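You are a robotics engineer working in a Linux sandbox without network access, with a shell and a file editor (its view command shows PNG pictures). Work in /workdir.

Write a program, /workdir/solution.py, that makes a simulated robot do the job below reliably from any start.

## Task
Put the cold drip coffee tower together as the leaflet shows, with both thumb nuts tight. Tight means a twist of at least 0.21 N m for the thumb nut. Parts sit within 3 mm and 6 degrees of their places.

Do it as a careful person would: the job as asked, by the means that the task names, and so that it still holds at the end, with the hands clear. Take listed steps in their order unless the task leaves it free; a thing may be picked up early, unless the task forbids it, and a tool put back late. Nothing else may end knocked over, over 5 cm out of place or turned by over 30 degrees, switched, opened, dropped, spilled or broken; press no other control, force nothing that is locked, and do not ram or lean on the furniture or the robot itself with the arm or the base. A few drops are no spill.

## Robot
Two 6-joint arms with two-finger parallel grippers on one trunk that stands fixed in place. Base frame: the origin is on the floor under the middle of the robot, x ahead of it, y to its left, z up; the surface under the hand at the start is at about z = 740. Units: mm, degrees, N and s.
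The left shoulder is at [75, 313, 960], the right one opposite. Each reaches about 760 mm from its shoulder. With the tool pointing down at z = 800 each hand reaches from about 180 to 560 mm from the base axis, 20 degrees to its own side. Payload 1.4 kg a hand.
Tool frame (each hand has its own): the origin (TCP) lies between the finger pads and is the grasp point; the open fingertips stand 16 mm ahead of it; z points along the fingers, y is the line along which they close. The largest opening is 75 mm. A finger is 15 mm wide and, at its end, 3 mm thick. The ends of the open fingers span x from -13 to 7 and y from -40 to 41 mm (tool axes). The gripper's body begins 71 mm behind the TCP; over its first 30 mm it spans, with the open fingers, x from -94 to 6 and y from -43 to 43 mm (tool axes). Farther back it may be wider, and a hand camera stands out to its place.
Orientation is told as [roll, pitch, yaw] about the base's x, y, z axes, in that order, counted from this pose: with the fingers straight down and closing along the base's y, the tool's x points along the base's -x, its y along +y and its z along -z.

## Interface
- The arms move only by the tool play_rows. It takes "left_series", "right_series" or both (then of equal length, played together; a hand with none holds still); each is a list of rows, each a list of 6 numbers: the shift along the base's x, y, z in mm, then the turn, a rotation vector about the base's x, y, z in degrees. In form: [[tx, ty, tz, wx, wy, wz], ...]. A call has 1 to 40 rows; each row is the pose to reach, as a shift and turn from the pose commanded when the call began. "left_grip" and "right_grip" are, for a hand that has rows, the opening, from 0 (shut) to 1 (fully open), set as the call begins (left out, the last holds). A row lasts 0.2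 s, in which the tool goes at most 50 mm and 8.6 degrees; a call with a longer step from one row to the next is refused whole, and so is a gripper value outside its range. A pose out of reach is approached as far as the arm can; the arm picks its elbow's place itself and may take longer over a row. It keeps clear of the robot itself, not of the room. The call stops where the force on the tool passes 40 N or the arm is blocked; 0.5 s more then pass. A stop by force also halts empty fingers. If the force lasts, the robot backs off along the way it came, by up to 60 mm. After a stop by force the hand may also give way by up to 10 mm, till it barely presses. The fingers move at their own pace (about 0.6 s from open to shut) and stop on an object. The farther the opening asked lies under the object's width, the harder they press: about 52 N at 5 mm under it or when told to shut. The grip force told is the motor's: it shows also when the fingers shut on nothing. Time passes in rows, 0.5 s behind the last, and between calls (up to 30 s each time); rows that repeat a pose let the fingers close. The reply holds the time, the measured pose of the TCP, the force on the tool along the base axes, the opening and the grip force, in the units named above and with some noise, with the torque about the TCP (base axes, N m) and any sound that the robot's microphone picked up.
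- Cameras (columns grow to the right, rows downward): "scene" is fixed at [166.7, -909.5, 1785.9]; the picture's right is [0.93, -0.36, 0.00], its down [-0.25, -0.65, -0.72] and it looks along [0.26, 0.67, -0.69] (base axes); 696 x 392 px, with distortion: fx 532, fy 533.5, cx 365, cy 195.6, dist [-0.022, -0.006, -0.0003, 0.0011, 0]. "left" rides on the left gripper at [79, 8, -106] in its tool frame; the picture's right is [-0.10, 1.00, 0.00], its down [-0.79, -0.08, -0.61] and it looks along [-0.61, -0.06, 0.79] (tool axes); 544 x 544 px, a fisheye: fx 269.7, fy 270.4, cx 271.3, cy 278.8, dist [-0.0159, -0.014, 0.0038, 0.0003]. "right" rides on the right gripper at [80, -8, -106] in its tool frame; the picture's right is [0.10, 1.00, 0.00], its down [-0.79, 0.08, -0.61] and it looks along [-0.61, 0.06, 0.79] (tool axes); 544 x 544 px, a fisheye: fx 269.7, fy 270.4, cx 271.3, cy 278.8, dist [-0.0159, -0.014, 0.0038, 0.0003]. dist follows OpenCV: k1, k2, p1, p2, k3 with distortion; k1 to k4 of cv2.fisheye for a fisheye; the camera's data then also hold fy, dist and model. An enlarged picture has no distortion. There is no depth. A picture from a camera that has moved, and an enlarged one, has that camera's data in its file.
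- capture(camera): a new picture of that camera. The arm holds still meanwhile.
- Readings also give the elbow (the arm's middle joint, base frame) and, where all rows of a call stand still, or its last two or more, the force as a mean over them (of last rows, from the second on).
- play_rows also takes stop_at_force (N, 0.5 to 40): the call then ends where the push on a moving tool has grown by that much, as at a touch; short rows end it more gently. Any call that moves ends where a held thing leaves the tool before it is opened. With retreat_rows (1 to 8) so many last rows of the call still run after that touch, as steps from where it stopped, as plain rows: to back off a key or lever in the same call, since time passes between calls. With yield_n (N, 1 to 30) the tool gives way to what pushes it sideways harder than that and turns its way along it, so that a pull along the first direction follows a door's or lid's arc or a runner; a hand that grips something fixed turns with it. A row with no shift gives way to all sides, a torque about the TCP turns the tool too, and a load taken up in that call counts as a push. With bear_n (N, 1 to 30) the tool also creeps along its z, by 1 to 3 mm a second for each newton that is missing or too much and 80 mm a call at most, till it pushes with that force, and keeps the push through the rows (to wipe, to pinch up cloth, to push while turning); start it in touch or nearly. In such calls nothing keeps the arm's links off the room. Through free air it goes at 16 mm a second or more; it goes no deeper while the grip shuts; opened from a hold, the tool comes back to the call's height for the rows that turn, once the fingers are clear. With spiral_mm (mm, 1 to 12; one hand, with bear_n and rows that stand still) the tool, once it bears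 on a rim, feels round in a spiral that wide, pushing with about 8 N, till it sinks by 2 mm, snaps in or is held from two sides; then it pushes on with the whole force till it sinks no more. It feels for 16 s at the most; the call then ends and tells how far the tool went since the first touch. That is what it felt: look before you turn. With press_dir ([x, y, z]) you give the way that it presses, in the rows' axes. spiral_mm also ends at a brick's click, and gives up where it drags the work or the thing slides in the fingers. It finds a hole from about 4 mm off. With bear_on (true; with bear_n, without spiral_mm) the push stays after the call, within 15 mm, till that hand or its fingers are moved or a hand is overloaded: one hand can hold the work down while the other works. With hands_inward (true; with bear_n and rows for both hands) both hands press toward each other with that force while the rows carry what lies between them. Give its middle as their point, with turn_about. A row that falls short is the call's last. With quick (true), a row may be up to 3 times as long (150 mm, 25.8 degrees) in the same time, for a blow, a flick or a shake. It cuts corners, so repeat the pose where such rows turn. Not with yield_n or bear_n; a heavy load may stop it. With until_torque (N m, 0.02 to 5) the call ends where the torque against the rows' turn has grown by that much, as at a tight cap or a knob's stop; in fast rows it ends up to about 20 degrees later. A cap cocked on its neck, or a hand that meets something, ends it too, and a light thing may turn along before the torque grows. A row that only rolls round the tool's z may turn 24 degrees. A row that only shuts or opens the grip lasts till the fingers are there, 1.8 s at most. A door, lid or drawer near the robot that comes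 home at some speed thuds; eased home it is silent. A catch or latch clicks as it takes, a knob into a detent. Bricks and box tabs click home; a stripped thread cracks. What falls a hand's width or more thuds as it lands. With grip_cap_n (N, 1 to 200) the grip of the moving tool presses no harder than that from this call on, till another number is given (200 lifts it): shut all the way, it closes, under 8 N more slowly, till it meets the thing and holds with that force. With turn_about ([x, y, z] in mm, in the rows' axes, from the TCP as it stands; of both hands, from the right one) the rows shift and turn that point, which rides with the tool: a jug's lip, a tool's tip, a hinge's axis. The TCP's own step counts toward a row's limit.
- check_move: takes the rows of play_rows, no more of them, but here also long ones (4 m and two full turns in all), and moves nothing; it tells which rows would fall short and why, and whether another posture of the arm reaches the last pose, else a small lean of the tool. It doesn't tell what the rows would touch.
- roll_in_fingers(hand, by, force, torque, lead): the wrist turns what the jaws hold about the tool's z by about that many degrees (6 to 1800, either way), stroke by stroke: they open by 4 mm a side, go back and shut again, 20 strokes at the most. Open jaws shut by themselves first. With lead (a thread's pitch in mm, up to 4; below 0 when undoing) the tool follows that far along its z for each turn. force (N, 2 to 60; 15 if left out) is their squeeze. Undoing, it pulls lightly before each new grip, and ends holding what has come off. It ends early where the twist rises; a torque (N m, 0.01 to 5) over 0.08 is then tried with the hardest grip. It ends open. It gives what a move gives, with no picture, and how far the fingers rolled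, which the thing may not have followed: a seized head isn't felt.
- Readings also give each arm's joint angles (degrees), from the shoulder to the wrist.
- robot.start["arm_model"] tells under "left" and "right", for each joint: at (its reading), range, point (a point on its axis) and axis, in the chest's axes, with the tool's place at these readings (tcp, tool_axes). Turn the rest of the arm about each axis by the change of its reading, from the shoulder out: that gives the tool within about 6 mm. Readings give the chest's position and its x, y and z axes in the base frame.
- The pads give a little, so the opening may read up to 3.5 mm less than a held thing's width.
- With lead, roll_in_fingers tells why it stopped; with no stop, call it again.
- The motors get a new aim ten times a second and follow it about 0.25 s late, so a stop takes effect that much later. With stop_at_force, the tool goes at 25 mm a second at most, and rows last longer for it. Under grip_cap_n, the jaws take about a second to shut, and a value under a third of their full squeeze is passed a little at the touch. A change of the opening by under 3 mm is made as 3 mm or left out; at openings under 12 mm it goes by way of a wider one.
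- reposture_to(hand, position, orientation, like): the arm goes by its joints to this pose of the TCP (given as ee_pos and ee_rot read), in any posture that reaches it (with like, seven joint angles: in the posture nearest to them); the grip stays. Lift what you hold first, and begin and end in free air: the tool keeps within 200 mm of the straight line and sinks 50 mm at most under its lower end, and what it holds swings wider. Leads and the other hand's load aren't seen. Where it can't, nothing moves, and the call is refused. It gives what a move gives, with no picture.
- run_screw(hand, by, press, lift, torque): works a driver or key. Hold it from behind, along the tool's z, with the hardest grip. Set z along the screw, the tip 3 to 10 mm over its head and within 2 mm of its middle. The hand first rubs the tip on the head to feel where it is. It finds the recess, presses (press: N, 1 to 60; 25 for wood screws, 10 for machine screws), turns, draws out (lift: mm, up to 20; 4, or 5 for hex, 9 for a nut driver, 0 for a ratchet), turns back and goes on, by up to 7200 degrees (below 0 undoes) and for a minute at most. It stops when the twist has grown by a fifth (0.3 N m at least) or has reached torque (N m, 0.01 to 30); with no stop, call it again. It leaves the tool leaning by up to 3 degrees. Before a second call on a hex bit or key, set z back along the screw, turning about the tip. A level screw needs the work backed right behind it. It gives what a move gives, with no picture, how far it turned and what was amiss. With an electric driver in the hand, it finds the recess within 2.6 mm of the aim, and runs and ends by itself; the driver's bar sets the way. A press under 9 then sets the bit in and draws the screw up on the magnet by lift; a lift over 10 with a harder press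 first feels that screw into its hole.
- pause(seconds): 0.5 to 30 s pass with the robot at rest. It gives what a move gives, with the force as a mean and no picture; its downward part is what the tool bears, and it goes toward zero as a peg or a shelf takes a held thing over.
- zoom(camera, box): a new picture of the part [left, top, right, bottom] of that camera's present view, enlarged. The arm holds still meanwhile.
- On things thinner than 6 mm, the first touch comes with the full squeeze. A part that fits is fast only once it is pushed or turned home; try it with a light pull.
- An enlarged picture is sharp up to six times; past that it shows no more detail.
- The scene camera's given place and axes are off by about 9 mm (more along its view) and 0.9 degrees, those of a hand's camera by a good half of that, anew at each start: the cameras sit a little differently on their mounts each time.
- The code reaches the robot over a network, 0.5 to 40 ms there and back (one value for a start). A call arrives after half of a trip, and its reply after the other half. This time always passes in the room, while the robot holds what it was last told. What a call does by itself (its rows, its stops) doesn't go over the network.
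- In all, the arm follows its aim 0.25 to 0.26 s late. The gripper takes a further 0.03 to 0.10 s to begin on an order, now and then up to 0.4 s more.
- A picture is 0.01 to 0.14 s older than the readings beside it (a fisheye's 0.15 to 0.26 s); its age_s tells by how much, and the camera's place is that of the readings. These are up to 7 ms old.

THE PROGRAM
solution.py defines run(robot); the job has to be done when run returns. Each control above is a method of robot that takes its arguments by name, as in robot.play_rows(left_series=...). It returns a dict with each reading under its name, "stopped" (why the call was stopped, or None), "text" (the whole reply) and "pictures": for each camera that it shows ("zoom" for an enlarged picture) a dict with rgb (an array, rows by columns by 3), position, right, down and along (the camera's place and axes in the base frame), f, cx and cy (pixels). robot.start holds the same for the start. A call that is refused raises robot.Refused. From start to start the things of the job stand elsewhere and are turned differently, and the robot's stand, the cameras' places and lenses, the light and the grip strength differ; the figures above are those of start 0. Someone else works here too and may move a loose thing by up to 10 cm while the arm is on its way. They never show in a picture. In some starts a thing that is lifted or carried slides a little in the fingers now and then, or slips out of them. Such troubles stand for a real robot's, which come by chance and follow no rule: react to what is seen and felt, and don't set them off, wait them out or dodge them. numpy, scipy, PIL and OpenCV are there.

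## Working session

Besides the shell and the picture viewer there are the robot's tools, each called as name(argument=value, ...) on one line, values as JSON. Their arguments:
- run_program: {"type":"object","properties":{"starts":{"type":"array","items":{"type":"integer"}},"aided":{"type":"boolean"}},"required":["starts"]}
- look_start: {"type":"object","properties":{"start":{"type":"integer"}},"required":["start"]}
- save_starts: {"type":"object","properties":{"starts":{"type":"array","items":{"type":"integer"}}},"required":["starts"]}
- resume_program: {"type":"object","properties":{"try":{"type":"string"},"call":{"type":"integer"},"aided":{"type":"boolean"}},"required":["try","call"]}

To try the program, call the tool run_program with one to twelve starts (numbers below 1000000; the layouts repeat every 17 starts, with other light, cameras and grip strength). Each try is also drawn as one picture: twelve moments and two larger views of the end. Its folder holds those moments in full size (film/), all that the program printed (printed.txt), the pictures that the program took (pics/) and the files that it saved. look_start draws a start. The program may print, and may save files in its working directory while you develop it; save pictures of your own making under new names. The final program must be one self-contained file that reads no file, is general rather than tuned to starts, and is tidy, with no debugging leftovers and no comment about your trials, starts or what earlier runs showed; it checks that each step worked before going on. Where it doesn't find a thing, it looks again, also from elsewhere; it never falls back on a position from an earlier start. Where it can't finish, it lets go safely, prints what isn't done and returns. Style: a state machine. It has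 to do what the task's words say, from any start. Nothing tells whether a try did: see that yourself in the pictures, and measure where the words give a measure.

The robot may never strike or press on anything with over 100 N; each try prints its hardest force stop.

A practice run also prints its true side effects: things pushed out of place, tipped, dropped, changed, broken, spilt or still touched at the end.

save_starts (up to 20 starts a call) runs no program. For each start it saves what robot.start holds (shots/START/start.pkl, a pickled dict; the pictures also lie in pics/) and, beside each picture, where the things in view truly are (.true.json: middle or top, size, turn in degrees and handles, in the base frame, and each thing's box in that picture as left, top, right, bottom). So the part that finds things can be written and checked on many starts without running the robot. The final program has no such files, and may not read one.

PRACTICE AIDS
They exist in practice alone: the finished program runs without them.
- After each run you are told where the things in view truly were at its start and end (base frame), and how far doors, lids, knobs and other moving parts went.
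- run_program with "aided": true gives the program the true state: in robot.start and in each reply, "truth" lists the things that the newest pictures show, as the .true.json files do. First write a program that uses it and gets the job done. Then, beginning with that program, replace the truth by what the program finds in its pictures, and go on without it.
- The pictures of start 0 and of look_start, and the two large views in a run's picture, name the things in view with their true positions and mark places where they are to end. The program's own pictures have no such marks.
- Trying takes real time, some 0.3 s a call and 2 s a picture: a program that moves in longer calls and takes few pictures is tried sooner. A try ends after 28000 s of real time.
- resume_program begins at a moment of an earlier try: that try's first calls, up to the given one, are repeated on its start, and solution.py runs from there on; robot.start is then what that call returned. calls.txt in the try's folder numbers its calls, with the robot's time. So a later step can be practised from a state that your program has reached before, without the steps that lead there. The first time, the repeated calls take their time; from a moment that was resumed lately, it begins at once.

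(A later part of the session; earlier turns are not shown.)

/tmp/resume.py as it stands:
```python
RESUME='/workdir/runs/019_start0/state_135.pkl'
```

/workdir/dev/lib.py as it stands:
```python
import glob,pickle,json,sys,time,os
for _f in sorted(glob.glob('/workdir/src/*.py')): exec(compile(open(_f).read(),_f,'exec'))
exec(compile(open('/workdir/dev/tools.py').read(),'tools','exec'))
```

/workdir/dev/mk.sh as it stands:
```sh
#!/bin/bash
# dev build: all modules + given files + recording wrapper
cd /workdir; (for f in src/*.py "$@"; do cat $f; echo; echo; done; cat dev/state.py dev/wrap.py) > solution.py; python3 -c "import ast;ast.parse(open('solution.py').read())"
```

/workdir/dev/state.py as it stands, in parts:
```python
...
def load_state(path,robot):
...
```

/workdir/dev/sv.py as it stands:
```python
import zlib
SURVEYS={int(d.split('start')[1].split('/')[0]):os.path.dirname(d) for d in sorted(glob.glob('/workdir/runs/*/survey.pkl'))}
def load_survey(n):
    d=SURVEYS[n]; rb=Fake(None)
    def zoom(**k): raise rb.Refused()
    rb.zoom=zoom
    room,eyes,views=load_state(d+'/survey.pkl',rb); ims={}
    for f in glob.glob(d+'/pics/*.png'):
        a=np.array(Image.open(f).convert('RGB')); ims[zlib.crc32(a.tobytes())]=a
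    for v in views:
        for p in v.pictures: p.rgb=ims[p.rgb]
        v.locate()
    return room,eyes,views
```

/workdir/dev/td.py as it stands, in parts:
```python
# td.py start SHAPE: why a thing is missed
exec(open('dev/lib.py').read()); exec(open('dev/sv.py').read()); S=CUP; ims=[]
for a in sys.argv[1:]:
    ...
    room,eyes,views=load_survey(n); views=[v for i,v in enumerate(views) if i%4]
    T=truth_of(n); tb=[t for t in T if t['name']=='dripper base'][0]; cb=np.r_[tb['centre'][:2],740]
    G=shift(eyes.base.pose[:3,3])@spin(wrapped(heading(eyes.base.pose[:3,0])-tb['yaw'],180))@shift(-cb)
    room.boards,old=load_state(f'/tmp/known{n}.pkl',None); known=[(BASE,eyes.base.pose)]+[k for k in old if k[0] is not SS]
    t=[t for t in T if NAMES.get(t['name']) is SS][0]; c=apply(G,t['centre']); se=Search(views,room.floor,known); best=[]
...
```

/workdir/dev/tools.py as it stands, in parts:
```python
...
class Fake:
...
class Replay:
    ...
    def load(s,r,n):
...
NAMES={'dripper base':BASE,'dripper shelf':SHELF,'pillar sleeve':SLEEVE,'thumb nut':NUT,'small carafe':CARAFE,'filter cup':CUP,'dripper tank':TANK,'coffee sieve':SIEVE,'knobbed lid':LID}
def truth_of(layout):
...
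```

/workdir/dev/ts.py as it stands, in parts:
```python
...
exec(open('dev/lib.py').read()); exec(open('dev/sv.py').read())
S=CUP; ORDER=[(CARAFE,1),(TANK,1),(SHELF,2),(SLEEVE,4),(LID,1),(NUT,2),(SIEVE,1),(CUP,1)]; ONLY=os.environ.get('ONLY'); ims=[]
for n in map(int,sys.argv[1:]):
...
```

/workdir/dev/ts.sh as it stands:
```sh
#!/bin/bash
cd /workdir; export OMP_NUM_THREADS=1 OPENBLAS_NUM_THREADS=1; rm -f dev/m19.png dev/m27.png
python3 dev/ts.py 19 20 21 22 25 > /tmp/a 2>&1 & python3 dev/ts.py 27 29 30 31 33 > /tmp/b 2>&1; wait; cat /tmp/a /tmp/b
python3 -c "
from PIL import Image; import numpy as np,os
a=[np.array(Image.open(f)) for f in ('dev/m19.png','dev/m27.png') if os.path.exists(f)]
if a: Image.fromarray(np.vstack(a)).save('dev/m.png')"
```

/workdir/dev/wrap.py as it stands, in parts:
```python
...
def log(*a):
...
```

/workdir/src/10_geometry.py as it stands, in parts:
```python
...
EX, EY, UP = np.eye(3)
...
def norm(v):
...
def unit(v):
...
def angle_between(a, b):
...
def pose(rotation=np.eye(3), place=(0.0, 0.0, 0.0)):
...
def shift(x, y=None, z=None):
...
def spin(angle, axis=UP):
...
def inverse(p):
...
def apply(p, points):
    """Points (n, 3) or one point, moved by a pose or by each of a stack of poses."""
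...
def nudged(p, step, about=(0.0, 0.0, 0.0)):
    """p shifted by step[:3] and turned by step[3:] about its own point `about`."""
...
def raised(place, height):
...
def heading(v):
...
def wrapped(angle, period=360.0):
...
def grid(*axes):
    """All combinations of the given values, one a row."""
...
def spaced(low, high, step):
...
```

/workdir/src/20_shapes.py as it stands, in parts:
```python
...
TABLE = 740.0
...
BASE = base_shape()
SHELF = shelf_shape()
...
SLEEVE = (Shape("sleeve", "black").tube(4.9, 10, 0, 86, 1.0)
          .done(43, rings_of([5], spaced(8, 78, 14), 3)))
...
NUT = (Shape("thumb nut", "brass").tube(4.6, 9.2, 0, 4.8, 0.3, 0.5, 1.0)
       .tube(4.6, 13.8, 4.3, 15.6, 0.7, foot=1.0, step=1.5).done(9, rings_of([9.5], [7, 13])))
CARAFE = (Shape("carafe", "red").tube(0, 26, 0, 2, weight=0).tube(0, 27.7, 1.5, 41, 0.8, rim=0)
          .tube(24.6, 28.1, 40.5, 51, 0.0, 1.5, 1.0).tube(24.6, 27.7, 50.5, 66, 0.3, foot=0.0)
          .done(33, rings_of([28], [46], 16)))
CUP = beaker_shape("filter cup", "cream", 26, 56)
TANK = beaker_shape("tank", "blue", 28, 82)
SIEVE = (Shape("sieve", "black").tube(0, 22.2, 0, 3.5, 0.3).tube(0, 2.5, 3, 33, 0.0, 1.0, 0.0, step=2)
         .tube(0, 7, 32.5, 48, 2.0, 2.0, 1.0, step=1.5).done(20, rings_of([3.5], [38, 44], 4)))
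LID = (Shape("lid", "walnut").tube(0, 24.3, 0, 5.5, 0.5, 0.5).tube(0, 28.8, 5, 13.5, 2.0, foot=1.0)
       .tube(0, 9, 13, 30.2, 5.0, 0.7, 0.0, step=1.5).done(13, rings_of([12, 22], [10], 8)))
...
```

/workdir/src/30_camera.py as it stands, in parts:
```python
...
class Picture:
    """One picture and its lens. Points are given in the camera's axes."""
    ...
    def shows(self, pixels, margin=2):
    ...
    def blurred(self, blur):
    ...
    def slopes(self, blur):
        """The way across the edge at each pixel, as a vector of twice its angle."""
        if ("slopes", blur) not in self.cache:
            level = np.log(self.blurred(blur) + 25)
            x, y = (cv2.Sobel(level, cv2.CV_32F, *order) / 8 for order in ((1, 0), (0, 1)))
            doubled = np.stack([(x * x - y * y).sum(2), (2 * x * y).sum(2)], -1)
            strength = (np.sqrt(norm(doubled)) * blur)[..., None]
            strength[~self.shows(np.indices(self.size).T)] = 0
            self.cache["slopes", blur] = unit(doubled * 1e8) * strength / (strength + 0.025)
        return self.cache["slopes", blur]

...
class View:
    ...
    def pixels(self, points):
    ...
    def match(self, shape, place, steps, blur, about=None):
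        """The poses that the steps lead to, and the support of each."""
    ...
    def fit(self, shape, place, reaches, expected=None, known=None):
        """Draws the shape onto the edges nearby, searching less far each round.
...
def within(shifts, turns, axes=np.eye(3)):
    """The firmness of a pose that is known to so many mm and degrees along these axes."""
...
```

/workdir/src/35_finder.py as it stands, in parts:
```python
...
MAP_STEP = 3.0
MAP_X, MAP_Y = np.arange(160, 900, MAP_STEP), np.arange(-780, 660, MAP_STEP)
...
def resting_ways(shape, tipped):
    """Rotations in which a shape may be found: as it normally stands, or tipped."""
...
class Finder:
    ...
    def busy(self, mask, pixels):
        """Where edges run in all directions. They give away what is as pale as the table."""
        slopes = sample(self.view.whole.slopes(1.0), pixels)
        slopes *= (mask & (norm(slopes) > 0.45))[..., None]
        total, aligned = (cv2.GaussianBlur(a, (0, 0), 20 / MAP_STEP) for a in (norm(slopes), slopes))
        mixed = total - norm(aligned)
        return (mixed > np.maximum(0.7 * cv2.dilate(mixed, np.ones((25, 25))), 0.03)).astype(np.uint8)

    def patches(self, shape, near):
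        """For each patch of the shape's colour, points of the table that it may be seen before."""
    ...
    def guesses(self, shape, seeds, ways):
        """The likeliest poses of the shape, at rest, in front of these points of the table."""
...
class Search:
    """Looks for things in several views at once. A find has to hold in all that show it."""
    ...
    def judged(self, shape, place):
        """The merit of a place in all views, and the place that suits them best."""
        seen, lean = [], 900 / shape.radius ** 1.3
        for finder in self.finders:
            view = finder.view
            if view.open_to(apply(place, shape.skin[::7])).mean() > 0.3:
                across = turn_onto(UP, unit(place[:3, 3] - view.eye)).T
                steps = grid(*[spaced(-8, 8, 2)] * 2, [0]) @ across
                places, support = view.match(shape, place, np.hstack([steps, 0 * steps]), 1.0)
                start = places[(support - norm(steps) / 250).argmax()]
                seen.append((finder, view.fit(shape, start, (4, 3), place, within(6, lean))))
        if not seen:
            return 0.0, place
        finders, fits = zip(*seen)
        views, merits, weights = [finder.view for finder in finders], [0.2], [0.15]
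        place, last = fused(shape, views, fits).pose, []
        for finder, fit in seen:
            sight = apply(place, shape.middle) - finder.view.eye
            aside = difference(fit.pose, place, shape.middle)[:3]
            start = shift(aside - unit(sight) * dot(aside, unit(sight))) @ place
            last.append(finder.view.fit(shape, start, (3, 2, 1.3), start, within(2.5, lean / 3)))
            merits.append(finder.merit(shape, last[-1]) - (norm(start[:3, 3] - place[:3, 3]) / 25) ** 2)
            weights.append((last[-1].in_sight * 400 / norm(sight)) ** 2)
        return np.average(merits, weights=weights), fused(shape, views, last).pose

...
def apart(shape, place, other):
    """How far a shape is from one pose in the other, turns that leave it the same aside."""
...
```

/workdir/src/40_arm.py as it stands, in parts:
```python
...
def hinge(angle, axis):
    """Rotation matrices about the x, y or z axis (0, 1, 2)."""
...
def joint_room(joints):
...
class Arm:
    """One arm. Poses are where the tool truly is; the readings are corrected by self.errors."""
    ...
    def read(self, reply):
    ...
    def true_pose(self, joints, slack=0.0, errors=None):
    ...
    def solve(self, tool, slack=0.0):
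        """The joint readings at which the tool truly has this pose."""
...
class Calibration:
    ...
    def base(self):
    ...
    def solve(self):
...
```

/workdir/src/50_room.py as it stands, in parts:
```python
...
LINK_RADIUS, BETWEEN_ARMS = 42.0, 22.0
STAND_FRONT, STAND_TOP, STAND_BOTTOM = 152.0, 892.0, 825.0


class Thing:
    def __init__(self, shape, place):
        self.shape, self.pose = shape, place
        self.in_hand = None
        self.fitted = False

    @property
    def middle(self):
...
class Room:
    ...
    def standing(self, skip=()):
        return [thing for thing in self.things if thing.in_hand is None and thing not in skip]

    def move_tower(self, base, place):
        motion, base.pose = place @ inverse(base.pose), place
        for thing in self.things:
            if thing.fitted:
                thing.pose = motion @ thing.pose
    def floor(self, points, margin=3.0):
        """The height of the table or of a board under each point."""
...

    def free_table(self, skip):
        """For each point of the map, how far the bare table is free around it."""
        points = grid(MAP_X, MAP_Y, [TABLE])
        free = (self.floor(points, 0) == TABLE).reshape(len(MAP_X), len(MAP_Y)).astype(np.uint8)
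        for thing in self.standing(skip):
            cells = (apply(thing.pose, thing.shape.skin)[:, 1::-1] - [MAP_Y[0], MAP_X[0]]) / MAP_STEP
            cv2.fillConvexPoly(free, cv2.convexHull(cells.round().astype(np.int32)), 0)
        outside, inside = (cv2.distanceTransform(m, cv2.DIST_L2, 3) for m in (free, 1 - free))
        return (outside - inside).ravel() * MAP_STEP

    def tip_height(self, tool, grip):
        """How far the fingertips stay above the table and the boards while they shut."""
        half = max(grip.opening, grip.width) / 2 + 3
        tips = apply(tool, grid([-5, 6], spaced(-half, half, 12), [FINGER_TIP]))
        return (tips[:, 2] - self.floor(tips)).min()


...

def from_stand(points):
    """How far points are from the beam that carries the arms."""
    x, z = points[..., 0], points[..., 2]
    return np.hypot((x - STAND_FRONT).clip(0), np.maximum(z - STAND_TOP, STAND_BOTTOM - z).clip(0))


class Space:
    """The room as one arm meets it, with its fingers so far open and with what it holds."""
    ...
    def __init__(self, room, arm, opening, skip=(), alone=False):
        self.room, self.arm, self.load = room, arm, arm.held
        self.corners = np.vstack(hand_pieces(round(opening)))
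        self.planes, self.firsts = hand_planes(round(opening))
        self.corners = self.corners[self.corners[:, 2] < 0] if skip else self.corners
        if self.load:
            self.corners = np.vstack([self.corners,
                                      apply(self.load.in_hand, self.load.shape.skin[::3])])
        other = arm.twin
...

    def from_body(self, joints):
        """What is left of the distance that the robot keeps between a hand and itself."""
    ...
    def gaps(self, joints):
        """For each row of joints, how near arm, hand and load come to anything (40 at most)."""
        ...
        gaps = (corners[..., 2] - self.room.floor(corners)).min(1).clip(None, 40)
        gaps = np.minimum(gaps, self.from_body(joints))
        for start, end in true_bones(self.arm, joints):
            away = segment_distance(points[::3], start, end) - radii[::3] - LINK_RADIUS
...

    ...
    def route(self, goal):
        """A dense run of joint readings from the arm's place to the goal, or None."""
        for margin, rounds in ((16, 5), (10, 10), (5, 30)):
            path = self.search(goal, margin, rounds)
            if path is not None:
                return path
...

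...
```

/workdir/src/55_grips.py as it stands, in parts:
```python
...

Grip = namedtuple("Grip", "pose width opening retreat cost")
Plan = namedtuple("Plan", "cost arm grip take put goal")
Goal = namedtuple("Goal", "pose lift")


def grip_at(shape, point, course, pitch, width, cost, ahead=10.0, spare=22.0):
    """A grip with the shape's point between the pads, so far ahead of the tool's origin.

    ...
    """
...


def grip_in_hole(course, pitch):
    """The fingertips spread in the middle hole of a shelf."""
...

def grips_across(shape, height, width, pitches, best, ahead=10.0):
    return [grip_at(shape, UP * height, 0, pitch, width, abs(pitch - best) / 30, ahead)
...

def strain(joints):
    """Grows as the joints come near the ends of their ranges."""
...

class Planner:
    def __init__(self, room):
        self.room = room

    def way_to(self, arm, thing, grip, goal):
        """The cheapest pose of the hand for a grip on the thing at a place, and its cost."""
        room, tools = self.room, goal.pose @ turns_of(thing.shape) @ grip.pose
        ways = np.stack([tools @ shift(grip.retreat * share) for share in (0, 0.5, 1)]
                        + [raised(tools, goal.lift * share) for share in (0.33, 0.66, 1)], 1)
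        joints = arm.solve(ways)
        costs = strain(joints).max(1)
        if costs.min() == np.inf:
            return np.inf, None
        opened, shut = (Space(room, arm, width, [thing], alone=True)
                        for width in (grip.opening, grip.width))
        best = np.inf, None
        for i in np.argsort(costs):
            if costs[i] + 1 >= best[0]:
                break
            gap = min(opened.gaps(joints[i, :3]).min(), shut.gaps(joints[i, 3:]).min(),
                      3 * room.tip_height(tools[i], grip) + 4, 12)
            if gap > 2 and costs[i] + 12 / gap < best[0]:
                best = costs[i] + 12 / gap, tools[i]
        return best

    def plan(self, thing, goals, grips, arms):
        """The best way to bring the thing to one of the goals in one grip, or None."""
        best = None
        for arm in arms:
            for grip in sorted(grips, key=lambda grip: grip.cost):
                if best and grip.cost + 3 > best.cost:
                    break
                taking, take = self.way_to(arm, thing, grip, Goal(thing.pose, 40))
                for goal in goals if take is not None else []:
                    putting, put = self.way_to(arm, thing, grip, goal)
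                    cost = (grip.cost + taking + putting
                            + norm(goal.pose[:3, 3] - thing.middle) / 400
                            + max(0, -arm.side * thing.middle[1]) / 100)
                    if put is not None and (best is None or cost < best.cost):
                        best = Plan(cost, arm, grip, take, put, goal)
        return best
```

View /workdir/dev/m.png

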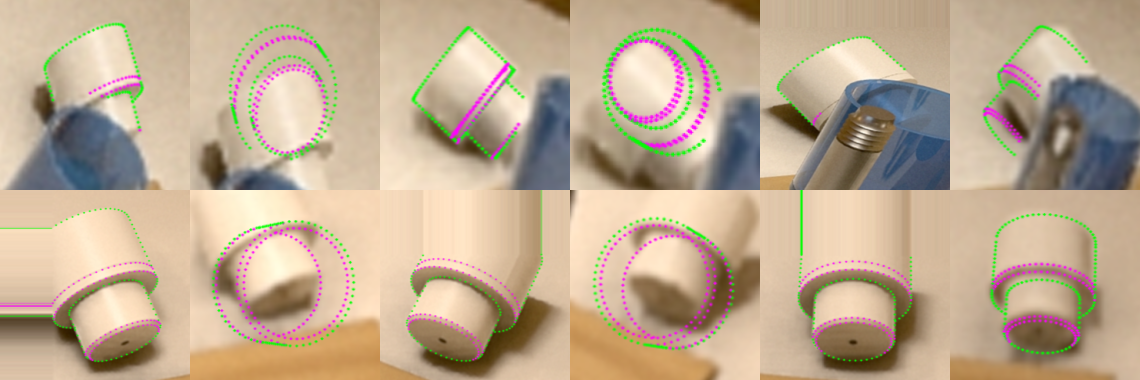

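```bash
cd /workdir && cat > /tmp/v.py <<'E'
exec(open('dev/lib.py').read()); exec(open('dev/sv.py').read()); S=CUP; ims=[]
def mk(thr,sh,w):
    def slopes(self, blur):
        k=("slopes", blur,thr,sh,w)
        if k not in self.cache:
            level = np.log(self.blurred(blur*.8) + 25)
            x, y = (cv2.Sobel(level, cv2.CV_32F, *order) / 8 for order in ((1, 0), (0, 1)))
            doubled = np.stack([(x * x - y * y).sum(2), (2 * x * y).sum(2)], -1)
            strength = (np.sqrt(norm(doubled)) * blur)[..., None]
            strength[~self.shows(np.indices(self.size).T)] = 0
            if w<0:
                wide=cv2.GaussianBlur(strength,(0,0),-w*blur)[...,None]; self.cache[k]=unit(doubled*1e8)*(strength-sh*wide).clip(0)/(strength+thr)
            else:
                f=unit(doubled * 1e8) * strength / (strength + thr); self.cache[k] = f-sh*cv2.GaussianBlur(f,(0,0),w*blur)
        return self.cache[k]
    return slopes
orig=Picture.slopes; res={}
for n,yaw in ((19,1),(22,-83),(33,7)):
    SS=CUP; Picture.slopes=orig
    room,eyes,views=load_survey(n); views=[v for i,v in enumerate(views) if i%4]
    T=truth_of(n); tb=[t for t in T if t['name']=='dripper base'][0]; cb=np.r_[tb['centre'][:2],740]
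    G=shift(eyes.base.pose[:3,3])@spin(wrapped(heading(eyes.base.pose[:3,0])-tb['yaw'],180))@shift(-cb)
    room.boards,old=load_state(f'/tmp/known{n}.pkl',None); known=[(BASE,eyes.base.pose)]+[k for k in old if k[0] is not SS]
    t=[t for t in T if NAMES.get(t['name']) is SS][0]; c=apply(G,t['centre']); se=Search(views,room.floor,known)
    for f in se.finders: f.view.in_front=f.known
    m,p=se.judged(SS,shift(c)@spin(yaw)@spin(70,EY)@shift(0,0,-28))
    for f in se.finders:
        Picture.slopes=orig
        v=f.view;steps=grid(*[spaced(-10,10,2)]*2,[0],[0],[0],[0]); pl,su=v.match(SS,p,steps,1.0); ft=v.fit(SS,pl[su.argmax()],(3,2,1.3),p,within(5,2))
        if ft.in_sight<.6: continue
        ps=f.patches(SS,None); u=v.pixels(apply(ft.pose,SS.core.mean(0))); k=np.argmin([norm(v.pixels(q)-u).min() for q in ps])
        for key in ((.025,0,2),(.025,1,2),(.025,.7,2),(.015,1,1.5),(.015,.8,-1.5),(.015,1,-2.5)):
            Picture.slopes=mk(*key); g=f.guesses(SS,ps[k],resting_ways(SS,True))
            res.setdefault(key,[]).append('%d/%d:%d'%(100*v.match(SS,ft.pose,np.zeros((1,6)),1.)[1][0],100*v.match(SS,g[0],np.zeros((1,6)),1.)[1][0],min(apart(SS,x,ft.pose) for x in g)))
for k,r in res.items(): print(k,*r)
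E
python3 /tmp/v.py
```

```text
(0.025, 0, 2) 56/51:9 48/51:4 39/42:21 52/53:4 59/64:2 50/54:23 41/46:8 51/51:2 29/40:45 10/34:39 29/43:15 39/48:57 46/50:13
(0.025, 1, 2) 29/26:9 17/19:4 17/24:5 22/22:4 32/36:2 26/30:23 15/21:8 23/23:2 24/20:8 20/22:56 8/16:3 17/21:2 18/19:11
(0.025, 0.7, 2) 37/33:9 26/29:4 23/28:5 31/31:4 40/44:2 33/37:23 22/28:8 31/31:2 25/24:8 17/20:41 14/22:3 24/27:2 26/28:10
(0.015, 1, 1.5) 22/20:9 12/16:4 12/18:5 17/13:4 25/29:2 19/26:20 11/17:8 17/13:13 20/16:8 17/18:56 5/14:3 13/16:2 15/16:9
(0.015, 0.8, -1.5) 23/16:11 17/17:2 15/15:4 20/20:4 23/26:1 18/19:24 17/18:8 22/19:2 13/14:8 4/12:37 12/14:48 16/17:2 16/19:11
(0.015, 1, -2.5) 21/18:11 15/15:2 13/12:21 18/17:4 19/21:1 12/19:19 15/15:8 20/18:2 8/-6:9 5/10:63 10/13:4 15/16:1 14/17:10
```

```bash
cd /workdir && python3 - <<'E'
s=open('src/30_camera.py').read()
s=s.replace("level = np.log(self.blurred(blur) + 25)","level = np.log(self.blurred(0.8 * blur) + 25)")
s=s.replace('''            self.cache["slopes", blur] = unit(doubled * 1e8) * strength / (strength + 0.025)
''','''            field = unit(doubled * 1e8) * strength / (strength + 0.025)
            self.cache["slopes", blur] = field - 0.8 * cv2.GaussianBlur(field, (0, 0), 2 * blur)
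''').replace('"""The way across the edge at each pixel, as a vector of twice its angle."""','"""The way across the edge at each pixel, as a vector of twice its angle, less shading."""')
open('src/30_camera.py','w').write(s)
s=open('src/35_finder.py').read()
s=s.replace("(norm(slopes) > 0.45))[..., None]","(norm(slopes) > 0.27))[..., None]").replace("np.maximum(0.7 * cv2.dilate(mixed, np.ones((25, 25))), 0.03)","np.maximum(0.75 * cv2.dilate(mixed, np.ones((25, 25))), 0.012)").replace("norm(steps) / 250","norm(steps) / 400")
open('src/35_finder.py','w').write(s)
E
sed -i 's/^S=CUP; ORDER/ORDER/' dev/ts.py; timeout 578 dev/ts.sh
```

```text
19 b2 |cara 46 |tank 60 |shel 82 81 |slee 83 80 72 68 |lid 67 |nut 72 57 |siev 59 |cup 51 76s
20 b2 |cara 56 |tank 68 |shel 85 79 |slee 83 82 78 67 |lid 73 |nut 73 70 |siev 81 |cup 59 78s
21 b2 |cara 48 |tank 60 |shel 81 79 |slee 82 80 75 70 |lid 67 |nut 78 66 |siev 71 |cup 57 73s
22 b2 |cara 49 |tank 65 |shel 81 78 |slee 82 79 72 66 |lid 63 |nut 68 59 |siev 73 |cup 54 64s
25 b2 |cara 52 |tank 64 |shel 77 77 |slee 79 73 69 65 |lid 59 |nut 71 58 |siev 76 |cup 58 83s
27 b2 |cara 46 |tank 65 |shel 76 75 |slee 78 69 68 60(!11mm,170/0) |lid 67 |nut 76 70 |siev 66 |cup 62 86s
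29 b2 |cara 48 |tank 67 |shel 82 81 |slee 78 74 71 68 |lid 64 |nut 63 53 |siev 59 |cup 49 73s
30 b2 |cara 45 |tank 61 |shel 74 72 |slee 82 78 76(!10mm,179/0) 60 |lid 68 |nut 68 55 |siev 72 |cup 44(!11mm,1/0) 67s
31 b2 |cara 53 |tank 62 |shel 77 76 |slee 76 75 70 68 |lid 60 |nut 72 56 |siev 59 |cup 58 73s
33 b2 |cara 43 |tank 57 |shel 83 82 |slee 83 78 74 64 |lid 62 |nut 67 62 |siev 64 |cup 54 69s
```

```bash
cd /workdir
for r in runs/02[5-9]_start0; do grep -h "take\|check\|gripped" $r/log.txt | grep -v "  gripped" | cut -c1-125 | sed 's/\[[0-9]* [0-9]*s\] //' | grep -v gripped; done | sort | uniq | awk 'NR%2==0' | head -40; grep -h "held" runs/029_start0/log.txt | cut -c1-75 | sed 's/\[[0-9]* [0-9]*s\] //' | awk 'NR%2==0' | paste - -; grep -h " tower" runs/029_start0/log.txt | awk '{print $5}' | sort -n | awk '{a[NR]=$1} END{print a[1],a[2],a[5],a[int(NR/2)],a[NR]}'
```

```text
check 0.72 0.8 [ 2.1  0.9 -1.2 -0.1  0.3 -0.2]
check 0.78 0.42 [ 1.6  2.7 -0.8  0.   0.2 -0.1]
check 0.78 0.83 [ 1.7  0.6 -0.1 -0.2  0.  -0.7]
check 0.81 0.84 [ 0.2 -1.2  0.8 -0.  -0.1 -0.1]
check 0.81 0.89 [ 1.3 -0.1 -0.2 -0.3  0.3 -0. ]
check 0.82 0.47 [ 1.1  0.5 -0.  -0.4 -0.  -0.1]
check 0.83 0.58 [ 0.2  0.5  0.4 -0.1 -0.2  0.2]
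take filter cup right pitch 30.0 0.69 1.0 [-2.3 -0.9 -4.2  0.1  0.  10. ] [14.9 38.9 97.4  9.5  0.3 -0. ]
take filter cup right pitch 30.0 0.7 1.0 [-1.  -0.7 -3.2  0.2 -0.2  6.9] [14.8 38.8 97.5  9.6  0.5 -0.3]
take shelf left pitch 22.0 0.77 0.98 [ 6.5 -0.  -0.2 -0.1 -0.6 -0.5] [-5.8 52.4 78.3 28.2  7.3 19.6]
take shelf left pitch 52.0 0.78 1.0 [ 5.5 -0.6 -3.4  0.4  8.1 -0.7] [ 8.5 68.2 59.8  4.7 26.9 22.3]
take sieve right pitch 30.0 0.76 1.0 [-1.5 -1.5 -4.3 -0.3  0.  -1.5] [ 8.3 46.1 83.  19.2 13.4 23.1]
take sleeve left pitch 72.0 0.73 1.0 [ 5.9 -0.1 -4.7  0.3 -0.3  1.1] [-23.8  31.5 148.3 -66.8 -43.6 -20.1]
take sleeve left pitch 72.0 0.76 1.0 [ 2.2  2.  -3.6 -0.2 -1.  -2.6] [ 16.3  31.3 148.6 -66.8  41.3  14.3]
take sleeve left pitch 72.0 0.77 1.0 [ 2.5  1.1 -3.2 -0.2 -1.  -1.6] [ 16.3  31.4 149.  -67.2  41.1  14.2]
take sleeve right pitch 56.0 0.76 1.0 [ 0.1 -0.2 -1.4 -0.7  7.2  0.5] [ -6.4  15.1 151.4 -46.2  -6.7  -4.3]
take thumb nut left pitch 15.0 0.63 1.0 [ 3.   0.4 -2.4  0.1 -0.7 -1. ] [-18.4  37.1 105.2  21.7  -1.1  -2.7]
held [0.81, 0.84] [0.71, 0.61] [ 0.8 -1.1  1.7  0.1 -0.4] [ 0.3 	held [0.88, 0.85] [0.71, 0.67] [ 0.8 -0.6  0.3  0.5 -0.6] [-0.3 
held [0.88, 0.84] [0.71, 0.73] [ 0.7 -0.2 -0.1  0.3 -0.8] [-0.5 	held [0.77, 0.78] [0.79, 0.84] [-0.5  0.1  0.3 -0.2 -0.3] [-1.3 
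held [0.77, 0.76] [0.79, 0.82] [-0.6  0.3  0.7  0.1 -0.1] [-0.5 	held [0.78, 0.8] [0.8, 0.49] [ 0.7  0.4 -0.3  0.   0.1] [ 0.2  0
held [0.7, 0.81] [0.71, 0.53] [ 0.6  0.2  0.9 -0.8 -0.1] [-0.4 -	held [0.73, 0.8] [0.71, 0.54] [ 0.2 -0.2 -0.1 -0.4 -0.3] [-0.1  
held [0.8, 0.63] [0.72, 0.59] [ 0.  -0.8  0.  -1.2 -0. ] [-0.4 -	held [0.82, 0.88] [0.76, 0.51] [-0.7  0.4  0.   0.2  0.3] [-0.5 
held [0.64, 0.82] [0.84, 0.83] [-0.7  0.2 -0.2 -0.1  0.1] [-0.2 	held [0.7, 0.79] [0.59, 0.45] [ 0.2  0.6 -0.1 -0.   0.3] [ 0.8 -
held [0.67, 0.76] [0.59, 0.64] [-0.6  0.   0.4 -0.1 -0. ] [ 1.4 	held [0.66, 0.76] [0.59, 0.57] [-0.3 -0.1 -0.4 -1.5  1.3] [ 2.5 
held [0.8, 0.78] [0.83, 0.78] [ 0.1 -0.8  0.1 -0.8 -0.5] [-0.4	held [0.64, 0.66] [0.78, 0.86] [-0.2 -0.3  0.5 -0.3 -0.5] [-0.
0.51 0.58 0.59 0.68 0.78
```

```bash
cd /workdir && grep -h -A14 "nut down" runs/029_start0/log.txt | head -13 | cut -c1-170; grep -h "tighten" runs/029_start0/log.txt | awk 'NR%3==0' | cut -c1-120;  grep -h "stroke 1[0-9]\|stroke [0-2] " runs/029_start0/log.txt | cut -c1-170; cat dev/log.sh dev/res.sh
```

```text
[785 655s] nut down 11 [-0.1  0.8 11.6] [ 0.7 -0.  -0.3  0.3  0.1 -0.1] [ 0.5 -1.4  0.7]
[786 656s] nut down 8 [ 0.2  0.4 10.6] [ 1.1 -0.1 -2.5  0.3  0.1 -0.1] [ 1.6 -2.2  0.3]
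[787 657s] nut down 5 [0.3 0.3 8.9] [ 1.3 -0.3 -3.7  0.4  0.1 -0.1] [ 0.3 -0.7 -0.2]
[788 658s] nut down 2 [0.4 0.1 7.7] [ 1.4 -0.8 -5.5  0.5  0.1 -0.1] [ 0.7 -0.6  2.6]
[792 658s] tower right 0.68 0.78 [0.7 0.  0.  0.1 0.2 0. ]
[792 658s] base right 0.68 0.78 [325.4   5.7  93.2] [ 0.7 -0.   0.   0.1  0.2  0. ]
[796 658s] tower left 0.61 0.78 [ 0.9  0.3 -0.6 -0.   0.4 -0.3]
[796 658s] base left 0.61 0.78 [325.5   5.8  93.1] [ 1.   0.3 -0.5 -0.   0.3 -0.3]
[798 658s] held [0.66, 0.76] [0.59, 0.57] [-0.3 -0.1 -0.4 -1.5  1.3] [ 2.5  1.  -1.3] [ 0.5  1.2 -0.4] 26.5
[798 658s] seen [0.2 0.1 6.7]
[799 661s] stopped play_rows stopped in row 4 (left hand): the torque grew by the amount asked; the commanded pose is now the measured one
[799 661s] first 36 False [ 0.4 -0.1  7.6] [-0.4  0.6 -3.8  0.5  0.5 -0.3] [ 1.5 -1.   0. ] [21. 10.  2.]
[801 663s] stroke 162
[947 988s]  tighten 2 -20.74 -9.27 [-0.1 -0.4  0. ] [-13. -14.  19.]
[950 991s]  tighten 5 -46.88 -13.27 [-1.1 -0.2  0.6] [-10. -24.  30.]
[953 994s]  tighten 8 -72.79 -17.54 [-1.3  0.5  0.6] [ -4. -15.  26.]
[956 997s]  tighten 11 -102.11 -18.27 [-1.2  0.4 -0.1] [-12. -12.  28.]
[959 999s]  tighten 14 -129.42 -21.54 [-1.   0.4  0.2] [ -8. -16.  34.]
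[962 1002s]  tighten 17 -160.31 -19.8 [-1.7  0.9  0. ] [  0. -18.  34.]
[965 1005s]  tighten 20 -190.11 -19.81 [ 1.5 -1.8  0.1] [ -1. -10.  38.]
[801 663s] stroke 162
[810 682s] stroke 0 True 159 [0.2 1.3 0. ] [-0.2 -1.9  0.4 -0.1  0.1 -0.4] [-1.7  0.6 -0.2] [ 7. -3.  8.]
[821 704s] stroke 1 True 159 [-0.2  0.7 -1.3] [-0.  -0.8  1.9 -0.5 -0.2 -0.5] [-0.6  0.4  0.5] [ 1. -3.  6.]
[831 730s] stroke 2 True 159 [-0.2  0.9 -0.8] [-0.9 -0.8  1.3 -0.1  0.6 -0.9] [-0.1  0.9 -0.1] [ 0. 11.  5.]
[913 921s] stroke 10 True 159 [-0.3  0.6 -0.2] [-1.1 -1.2  0.2  0.2  0.1 -0.9] [-1.8  0.2  0.1] [ 0. -8.  4.]
[923 945s] stroke 11 True 159 [ 0.1  1.  -0.4] [-1.3 -1.4  2.1  0.   0.5 -0.7] [0.  0.5 0.2] [ 6. -5.  5.]
[933 970s] stroke 12 True 159 [ 0.   0.8 -1. ] [-1.5 -0.9  2.3  0.   0.7 -1. ] [-1.7  1.   0.6] [3. 5. 8.]
[943 984s] stroke 13 False 39 [-3.1  0.7 -0.5] [0. 0. 0. 0. 0. 0.] [-0.5  1.4 -0.3] [ 5.  5. -2.]
#!/bin/bash
# log.sh [from] [to] [run]: the log without detail lines
d=${3:-$(ls -d /workdir/runs/* | tail -1)}; echo $d; grep -v '^  \|s\]   \|s\] base [lr]\|s\] tower\|^$' $d/log.txt | sed -n "${1:-1},${2:-\$}p" | sed 's/  */ /g; s/\[ /[/g; s/ \]/]/g; s/-0\.\([] ]\)/0\1/g; s/\.\([] ]\)/\1/g' | cut -c1-170
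#!/bin/bash
# res.sh run call files...: build resuming from a checkpoint
cd /workdir; r=$1; c=$2; shift 2; echo "RESUME='/workdir/runs/$r/state_$c.pkl'" > /tmp/resume.py; dev/mk.sh "$@" /tmp/resume.py
```

```bash
cd /workdir && python3 - <<'E'
s=open('src/50_room.py').read()
s=s.replace('''STAND_FRONT, STAND_TOP, STAND_BOTTOM = 152.0, 892.0, 825.0
''','''STAND_FRONT, STAND_TOP, STAND_BOTTOM = 152.0, 892.0, 825.0
BACK_OF_TABLE = 690.0  # the leaflet stands behind this, leaning back
''')
s=s.replace('''        self.in_hand = None
        self.fitted = False
''','''        self.in_hand = self.grip = None
        self.fitted = self.lost = False
''')
s=s.replace('''def from_stand(points):''','''def depth(points):
    """How far back the points are, counted along the table to a wall that leans like the leaflet."""
    return points[..., 0] - 0.65 * (points[..., 2] - TABLE)


def from_stand(points):''')
s=s.replace('''        self.corners = self.corners[self.corners[:, 2] < 0] if skip else self.corners
''','''        self.corners = self.corners[self.corners[:, 2] < 0] if skip else self.corners
        self.wall = max([BACK_OF_TABLE] + [depth(thing.middle) + thing.shape.radius + 30
                                           for thing in skip])
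''')
s=s.replace('''        gaps = np.minimum(gaps, self.from_body(joints))
''','''        gaps = np.min([gaps, self.from_body(joints), self.wall - depth(corners).max(1)], 0)
''')
s=s.replace('''        """A dense run of joint readings from the arm's place to the goal, or None."""
''','''        """A dense run of joint readings from the arm's place to the goal, or None."""
        ends = apply(self.arm.true_pose(np.array([self.arm.joints, goal])), self.corners)
        self.wall = max(self.wall, depth(ends).max() + 18)
''')
s=s.replace('''        return [thing for thing in self.things if thing.in_hand is None and thing not in skip]
''','''        return [thing for thing in self.things
                if thing.in_hand is None and not thing.lost and thing not in skip]

    def loose(self, shape):
        return [thing for thing in self.things if thing.shape is shape and not thing.fitted]
''')
open('src/50_room.py','w').write(s)

s=open('src/55_grips.py').read()
head=s[:s.index('Grip = namedtuple')]
mid=s[s.index('def grip_at('):s.index('def grips_across(')]
strain=s[s.index('def strain('):s.index('class Planner')]
new=head+'''Grip = namedtuple("Grip", "pose width opening retreat cost")
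Goal = namedtuple("Goal", "pose lift arms grips cost then", defaults=(40.0, None, None, 0.0, None))
Move = namedtuple("Move", "cost arm grip take put goal")


'''+mid+'''def grips_across(shape, height, width, pitches, best, ahead=10.0, cost=0.0):
    """Grips across a round thing, without those in which it would touch the hand's body."""
    grips = [grip_at(shape, UP * height, 0, pitch, width, cost + min(abs(pitch - best) / 30, 2), ahead)
             for pitch in pitches]
    return [grip for grip in grips if apply(inverse(grip.pose), shape.skin)[:, 2].min() > -41
            or shape is SLEEVE]


GRIPS = {
    SLEEVE: (grips_across(SLEEVE, 68, 20, range(0, 81, 8), 56, 3)
             + grips_across(SLEEVE, 68, 20, range(40, 121, 10), 56, 11, 1.5)),
    CARAFE: grips_across(CARAFE, 46, 56, range(-20, 201, 10), 30, 5),
    CUP: (grips_across(CUP, 42, 52, range(-30, 141, 10), 35, 5)
          + grips_across(CUP, 36, 52, range(150, 211, 10), 35, 5)),
    TANK: (grips_across(TANK, 56, 56, range(-20, 121, 10), 45, 5)
           + grips_across(TANK, 38, 56, range(110, 211, 10), 45, 6)),
    SIEVE: (grips_across(SIEVE, 42, 14, range(0, 61, 10), 30, 9)
            + grips_across(SIEVE, 40, 14, range(40, 141, 10), 30, 13, 1.0)),
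    LID: (grips_across(LID, 24, 18, range(-20, 71, 10), 45)
          + grips_across(LID, 9.5, 57.5, range(-30, 211, 10), 30, 11, 1.5)),
    NUT: (grips_across(NUT, 11, 27.5, range(-30, 106, 15), 15)
          + grips_across(NUT, 8, 27.5, range(120, 211, 15), 15, 11.5)),
    SHELF: [grip_in_hole(*row) for row in grid(range(0, 180, 15), [12, 22, 32, 42, 52])],
}

# The tilts at which a thing may be set down on its way, what that costs, and how it then rests.
RESTS = {
    SLEEVE: [(90, 1, 90), (0, 6, 0)],
    CARAFE: [(0, 0, 0), (90, 3, 90)],
    CUP: [(0, 0, 0), (70, 2, 70)],
    TANK: [(0, 0, 0), (90, 3, 90)],
    SIEVE: [(0, 0, 0), (30, 3, 0), (109, 3, 109)],
    LID: [(0, 0, 0), (25, 3, 0), (50, 6, 0), (145, 3, 145)],
    NUT: [(0, 0, 0), (15, 2, 0), (90, 3, 90), (100, 5, 90)],
    SHELF: [(0, 0, 0)],
}


@lru_cache(maxsize=None)
def turns_of(shape):
    """The turns that leave a shape as it is."""
    turns = spin(np.arange(0, 360, 10 if shape.round else 180))
    if shape is SLEEVE:
        return np.vstack([turns, turns @ nudged(np.eye(4), [0, 0, 0, 180, 0, 0], shape.middle)])
    return turns


def lying(shape, spot, course, tilt):
    """The pose of a shape that rests on the table with its middle over the spot."""
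    axes = hinge(course, 2) @ hinge(tilt, 1)
    return pose(axes, spot - axes @ shape.middle * [1, 1, 0] - UP * (shape.skin @ axes[2]).min())


'''+strain+'''class Planner:
    SETTING_DOWN = 12.0

    def __init__(self, room):
        self.room = room

    def way_to(self, arm, thing, grip, goal, space):
        """The cheapest pose of the hand for a grip on the thing at a goal, and its cost."""
        tools = goal.pose @ turns_of(thing.shape) @ grip.pose
        tools = tools[joint_room(arm.solve(tools)) > 1]
        ways = np.stack([tools @ shift(grip.retreat * share) for share in (0, 0.5, 1)]
                        + [raised(tools, goal.lift * share) for share in (0.33, 0.66, 1)], 1)
        joints = arm.solve(ways)
        costs, best = strain(joints).max(1), (np.inf, None)
        for i in np.argsort(costs):
            if costs[i] + 1 >= best[0]:
                break
            gap = min(3 * self.room.tip_height(tools[i], grip) + 4, 12)
            for opening, rows in ((grip.opening, joints[i, :3]), (grip.width, joints[i, 3:])):
                gap = min(gap, space(arm, opening).gaps(rows).min()) if gap > 2 else gap
            if gap > 2 and costs[i] + 12 / gap < best[0]:
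                best = costs[i] + 12 / gap, tools[i]
        return best

    def holds(self, thing, goal):
        """For each arm and grip that can have the thing at the goal, its cost and the hand's pose."""
        @lru_cache(maxsize=None)
        def space(arm, opening):
            return Space(self.room, arm, opening, [thing], alone=True)

        found = {}
        for arm in goal.arms or self.room.arms:
            across = max(0, -arm.side * goal.pose[1, 3]) / 100
            for grip in goal.grips or GRIPS[thing.shape]:
                cost, tool = self.way_to(arm, thing, grip, goal, space)
                if tool is not None:
                    found[arm, id(grip)] = cost + grip.cost / 2 + across, tool, grip
        return found

    @staticmethod
    def best_move(takes, ends):
        """The cheapest move with one of these holds to one of the ends: goals with their holds."""
        moves = [Move(cost + holds[key][0] + goal.cost + norm((take - holds[key][1])[:3, 3]) / 400,
                      key[0], grip, take, holds[key][1], goal)
                 for key, (cost, take, grip) in takes.items() for goal, holds in ends if key in holds]
        return min(moves, key=first, default=None)

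    def rests(self, thing, keep_free=()):
        """Goals on the bare table, around the tower and clear of the points in keep_free."""
        points, shape = grid(MAP_X, MAP_Y, [TABLE]), thing.shape
        free = self.room.free_table([thing], keep_free) - shape.radius
        goals = []
        for x, y in ((340, 270), (340, -270), (450, 0), (400, 400), (400, -400)):
            away = norm(points - [x, y, TABLE]) + 1.5 * (75 - free).clip(0)
            i = np.where((free > 22) & (points[:, 0] > 290), away, np.inf).argmin()
            for tilt, cost, then in RESTS[shape] if free[i] > 22 else []:
                courses = np.arange(0, 360, 30) if tilt else [0] if shape.round else range(0, 180, 30)
                goals += [Goal(lying(shape, points[i], course, tilt), cost=cost + self.SETTING_DOWN,
                               then=lying(shape, points[i], course, then)) for course in courses]
        return goals

    def straight(self, thing, goals):
        """The cheapest move that brings the thing to one of the goals in one grip, or None."""
        return self.best_move(self.holds(thing, Goal(thing.pose)),
                              [(goal, self.holds(thing, goal)) for goal in goals])

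    def by_rests(self, thing, goals, keep_free=()):
        """The first move of the cheapest way on which the thing is set down and gripped anew."""
        ends = [(goal, self.holds(thing, goal)) for goal in goals]
        takes, rests = self.holds(thing, Goal(thing.pose)), []
        for goal in sorted(self.rests(thing, keep_free), key=lambda goal: goal.cost) if takes else []:
            holds = self.holds(thing, goal)
            same = np.allclose(goal.pose, goal.then)
            rests.append((goal, holds, holds if same else self.holds(thing, Goal(goal.then))))
        onward = []
        for _ in range(3):
            moves = [self.best_move(leaving, ends + onward) for _, _, leaving in rests]
            onward = [(goal._replace(cost=goal.cost + move.cost), holds)
                      for (goal, holds, _), move in zip(rests, moves) if move]
        return self.best_move(takes, onward)
'''
open('src/55_grips.py','w').write(new)
s=open('src/50_room.py').read()
old=s[s.index('    def free_table('):s.index('    def tip_height(')]
new='''    def free_table(self, skip, keep_free=()):
        """For each point of the map, how far the bare table is free around it."""
        points = grid(MAP_X, MAP_Y, [TABLE])
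        free = (self.floor(points, 0) == TABLE).reshape(len(MAP_X), len(MAP_Y)).astype(np.uint8)
        outlines = [apply(thing.pose, thing.shape.skin) for thing in self.standing(skip)]
        for outline in outlines + list(keep_free):
            cells = (outline[:, 1::-1] - [MAP_Y[0], MAP_X[0]]) / MAP_STEP
            cv2.fillConvexPoly(free, cv2.convexHull(cells.round().astype(np.int32)), 0)
        outside, inside = (cv2.distanceTransform(m, cv2.DIST_L2, 3) for m in (free, 1 - free))
        return (outside - inside).ravel() * MAP_STEP

'''
s=s.replace(old,new); open('src/50_room.py','w').write(s)
E
cat > dev/tp.py <<'E'
# tp.py: regrasp planning for things in all sorts of poses
exec(open('dev/lib.py').read())
def world(n,move=True):
    st=pickle.load(open(f'/workdir/shots/{n%17}/start.pkl','rb')); rb=Fake(st); arms=[Arm(rb,'left'),Arm(rb,'right')]; room=Room(arms); rng=np.random.default_rng(n)
    for t in truth_of(n):
        if 'board' in t['name']: room.boards.append(true_pose(t)[1])
    for t in truth_of(n):
        if t['name'] in NAMES:
            SS,p=true_pose(t)
            if t.get('tilt',0)>2:
                p=shift(t['centre'])@spin(t['yaw'] if SS is SHELF else rng.uniform(0,360))@spin(t['tilt'],EY)@shift(0,0,-SS.height/2)
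                sk=apply(p,SS.skin); p=raised(p,(room.floor(sk,0)-sk[:,2]).max())
            th=Thing(SS,p); room.things.append(th)
            if SS is BASE: base=th
    if move: base.pose=shift(320,0,740)@spin(90)
    return room,base
PL={CARAFE:(0,22,7.4),SLEEVE:(72,22,204),SHELF:(0,108,118),CUP:(0,98,22),SIEVE:(0,124,30),NUT:(72,218,8),TANK:(0,196,22),LID:(0,273,5)}
def goals_of(room,base,SS):
    x,z,e=PL[SS]
    if SS is NUT: return [Goal(base.pose@shift(72*a.side,0,z),e+7,[a],GRIPS[NUT][2:5]) for a in room.arms]
    return [Goal(base.pose@shift(xx,0,z),e+7) for xx in {x,-x}]
def show(m): return 'NONE' if m is None else f'{m.cost:.0f}'+('' if m.goal.then is None else f'>{angle_between(m.goal.pose[:3,2],UP):.0f}')
if __name__=='__main__' and sys.argv[1]=='poses':
    room,base=world(0); pl=Planner(room)
    for name in sys.argv[2:]:
        SS=globals()[name]; th=room.loose(SS)[0]; old=th.pose
        for tilt in {SLEEVE:[90],CARAFE:[90,180],CUP:[70,180],TANK:[90,180],SIEVE:[109],LID:[145],NUT:[45,90,180]}[SS]:
            out=[]; t0=time.time()
            for xy,c in (((440,-130),0),((440,-130),100),((400,300),200),((690,0),10),((690,0),170)):
                th.pose=lying(SS,np.r_[xy,740],c,tilt); g=goals_of(room,base,SS); m=pl.straight(th,g) or pl.by_rests(th,g); out.append(show(m))
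            print(name,tilt,*out,f'{time.time()-t0:.0f}s',flush=True)
        th.pose=old
E
export OMP_NUM_THREADS=1 OPENBLAS_NUM_THREADS=1; (timeout 560 python3 dev/tp.py poses SLEEVE CARAFE CUP TANK > /tmp/a 2>&1 & timeout 560 python3 dev/tp.py poses NUT SIEVE LID > /tmp/b 2>&1; wait; cat /tmp/a /tmp/b)
```

```text
SLEEVE 90 30>90 10 9 NONE NONE 11s
CARAFE 90 44>90 44>90 NONE NONE NONE 12s
CARAFE 180 NONE NONE NONE NONE NONE 6s
CUP 70 23>0 9 8 30>70 10 15s
CUP 180 NONE NONE NONE NONE NONE 24s
TANK 90 9 7 NONE 29>90 NONE 6s
TANK 180 31>90 31>90 27>90 NONE NONE 16s
NUT 45 27>15 5 6 NONE NONE 24s
NUT 90 46>90 46>90 NONE NONE NONE 46s
NUT 180 NONE NONE NONE NONE NONE 72s
SIEVE 109 48>109 28>30 NONE NONE NONE 35s
LID 145 NONE NONE NONE NONE NONE 264s
```

```bash
cd /workdir && cat > /tmp/v.py <<'E'
__name__='x'; exec(open('dev/tp.py').read())
room,base=world(0); pl=Planner(room)
print([(t.shape.name[:5],t.middle[:2].round().astype(int).tolist()) for t in room.things],[(b[:2,3].round().tolist(),int(heading(b[:3,0]))) for b in room.boards])
def P(g): z=g.pose[:3,2]; return int(round(np.degrees(np.arctan2(z[0],-z[2]))+90)%360-90)
def H(th,g): 
    h=pl.holds(th,g); return ' '.join(a.name[0]+':'+','.join(str(P(v[2])) for k,v in h.items() if k[0] is a) for a in room.arms)
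for SS in (CARAFE,NUT,LID):
    th=room.loose(SS)[0]; old=th.pose; print(SS.name,'goal',[H(th,g) for g in goals_of(room,base,SS)])
    rs=pl.rests(th); print(sorted({tuple(apply(g.pose,SS.middle)[:2].round().tolist()) for g in rs}))
    for tilt in (0,90,180) if SS is not LID else (0,145):
        for xy in ((340,-300),(450,0)):
            print(' ',tilt,xy,[H(th,Goal(lying(SS,np.r_[xy,740],c,tilt))) for c in ((0,90,180) if tilt%180 else (0,))])
E
python3 /tmp/v.py
```

```text
[('base', [320, 0]), ('sleev', [468, 311]), ('sleev', [451, -326]), ('shelf', [708, 332]), ('sleev', [469, 241]), ('sleev', [449, -256]), ('shelf', [569, 243]), ('caraf', [560, -350]), ('filte', [541, -180]), ('sieve', [589, -251]), ('tank', [665, -161]), ('lid', [506, -262]), ('thumb', [447, 177]), ('thumb', [650, -234])] [([549.0, -253.0], -88)]
carafe goal ['l:-20,-10,0,10,20 r:-20,-10,0,10,20']
[(292.0, -270.0), (340.0, 270.0), (370.0, -468.0), (394.0, 414.0), (499.0, 0.0)]
  0 (340, -300) ['l:50,60 r:-20,-10,0,10,20,30,40,50,60']
  0 (450, 0) ['l:-20,-10,0,10,20,30,40,50,60 r:-20,-10,0,10,20,30,40,50,60']
  90 (340, -300) ['l: r:100,110', 'l: r:60,70,80,90,100,110', 'l: r:']
  90 (450, 0) ['l:90,100,110 r:90,100,110', 'l: r:90,100,110', 'l: r:']
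  180 (340, -300) ['l: r:']
  180 (450, 0) ['l: r:']
thumb nut goal ['l:0,15,30 r:', 'l: r:0,15,30']
[(322.0, -270.0), (340.0, 270.0), (379.0, -444.0), (400.0, 399.0), (469.0, 0.0)]
  0 (340, -300) ['l:45 r:-30,-15,0,15,30,45']
  0 (450, 0) ['l:-30,-15,0,15,30,45 r:-30,-15,0,15,30,45']
  90 (340, -300) ['l: r:90,105', 'l: r:60,75,90,105,120', 'l: r:']
  90 (450, 0) ['l:90,105,120 r:90,105,120', 'l: r:90,105,120,135', 'l: r:']
  180 (340, -300) ['l: r:165,180,195,210']
  180 (450, 0) ['l:165,180,195,210 r:165,180,195,210']
lid goal ['l:20,30,40,50,60,70,-30,20,30,40,50,60,70,80,90,100 r:20,30,40,50,60,70,-30,20,30,40,50,60,70,80,90,100']
[(307.0, -270.0), (340.0, 270.0), (373.0, -456.0), (400.0, 402.0), (484.0, 0.0)]
  0 (340, -300) ['l:50,50 r:-20,-10,0,10,20,30,40,50,-30,-20,-10,0,10,20,30,40,50']
  0 (450, 0) ['l:-20,-10,0,10,20,30,40,50,-30,-20,-10,0,10,20,30,40,50 r:-20,-10,0,10,20,30,40,50,-30,-20,-10,0,10,20,30,40,50']
  145 (340, -300) ['l: r:140,150,160,170', 'l: r:110,120,130,140,150,160,170,180,190,200,210', 'l: r:']
  145 (450, 0) ['l:130,140,150,160,170 r:130,140,150,160,170', 'l:120,130,140,210 r:140,150,160,170,180,190,200,210', 'l: r:']
```

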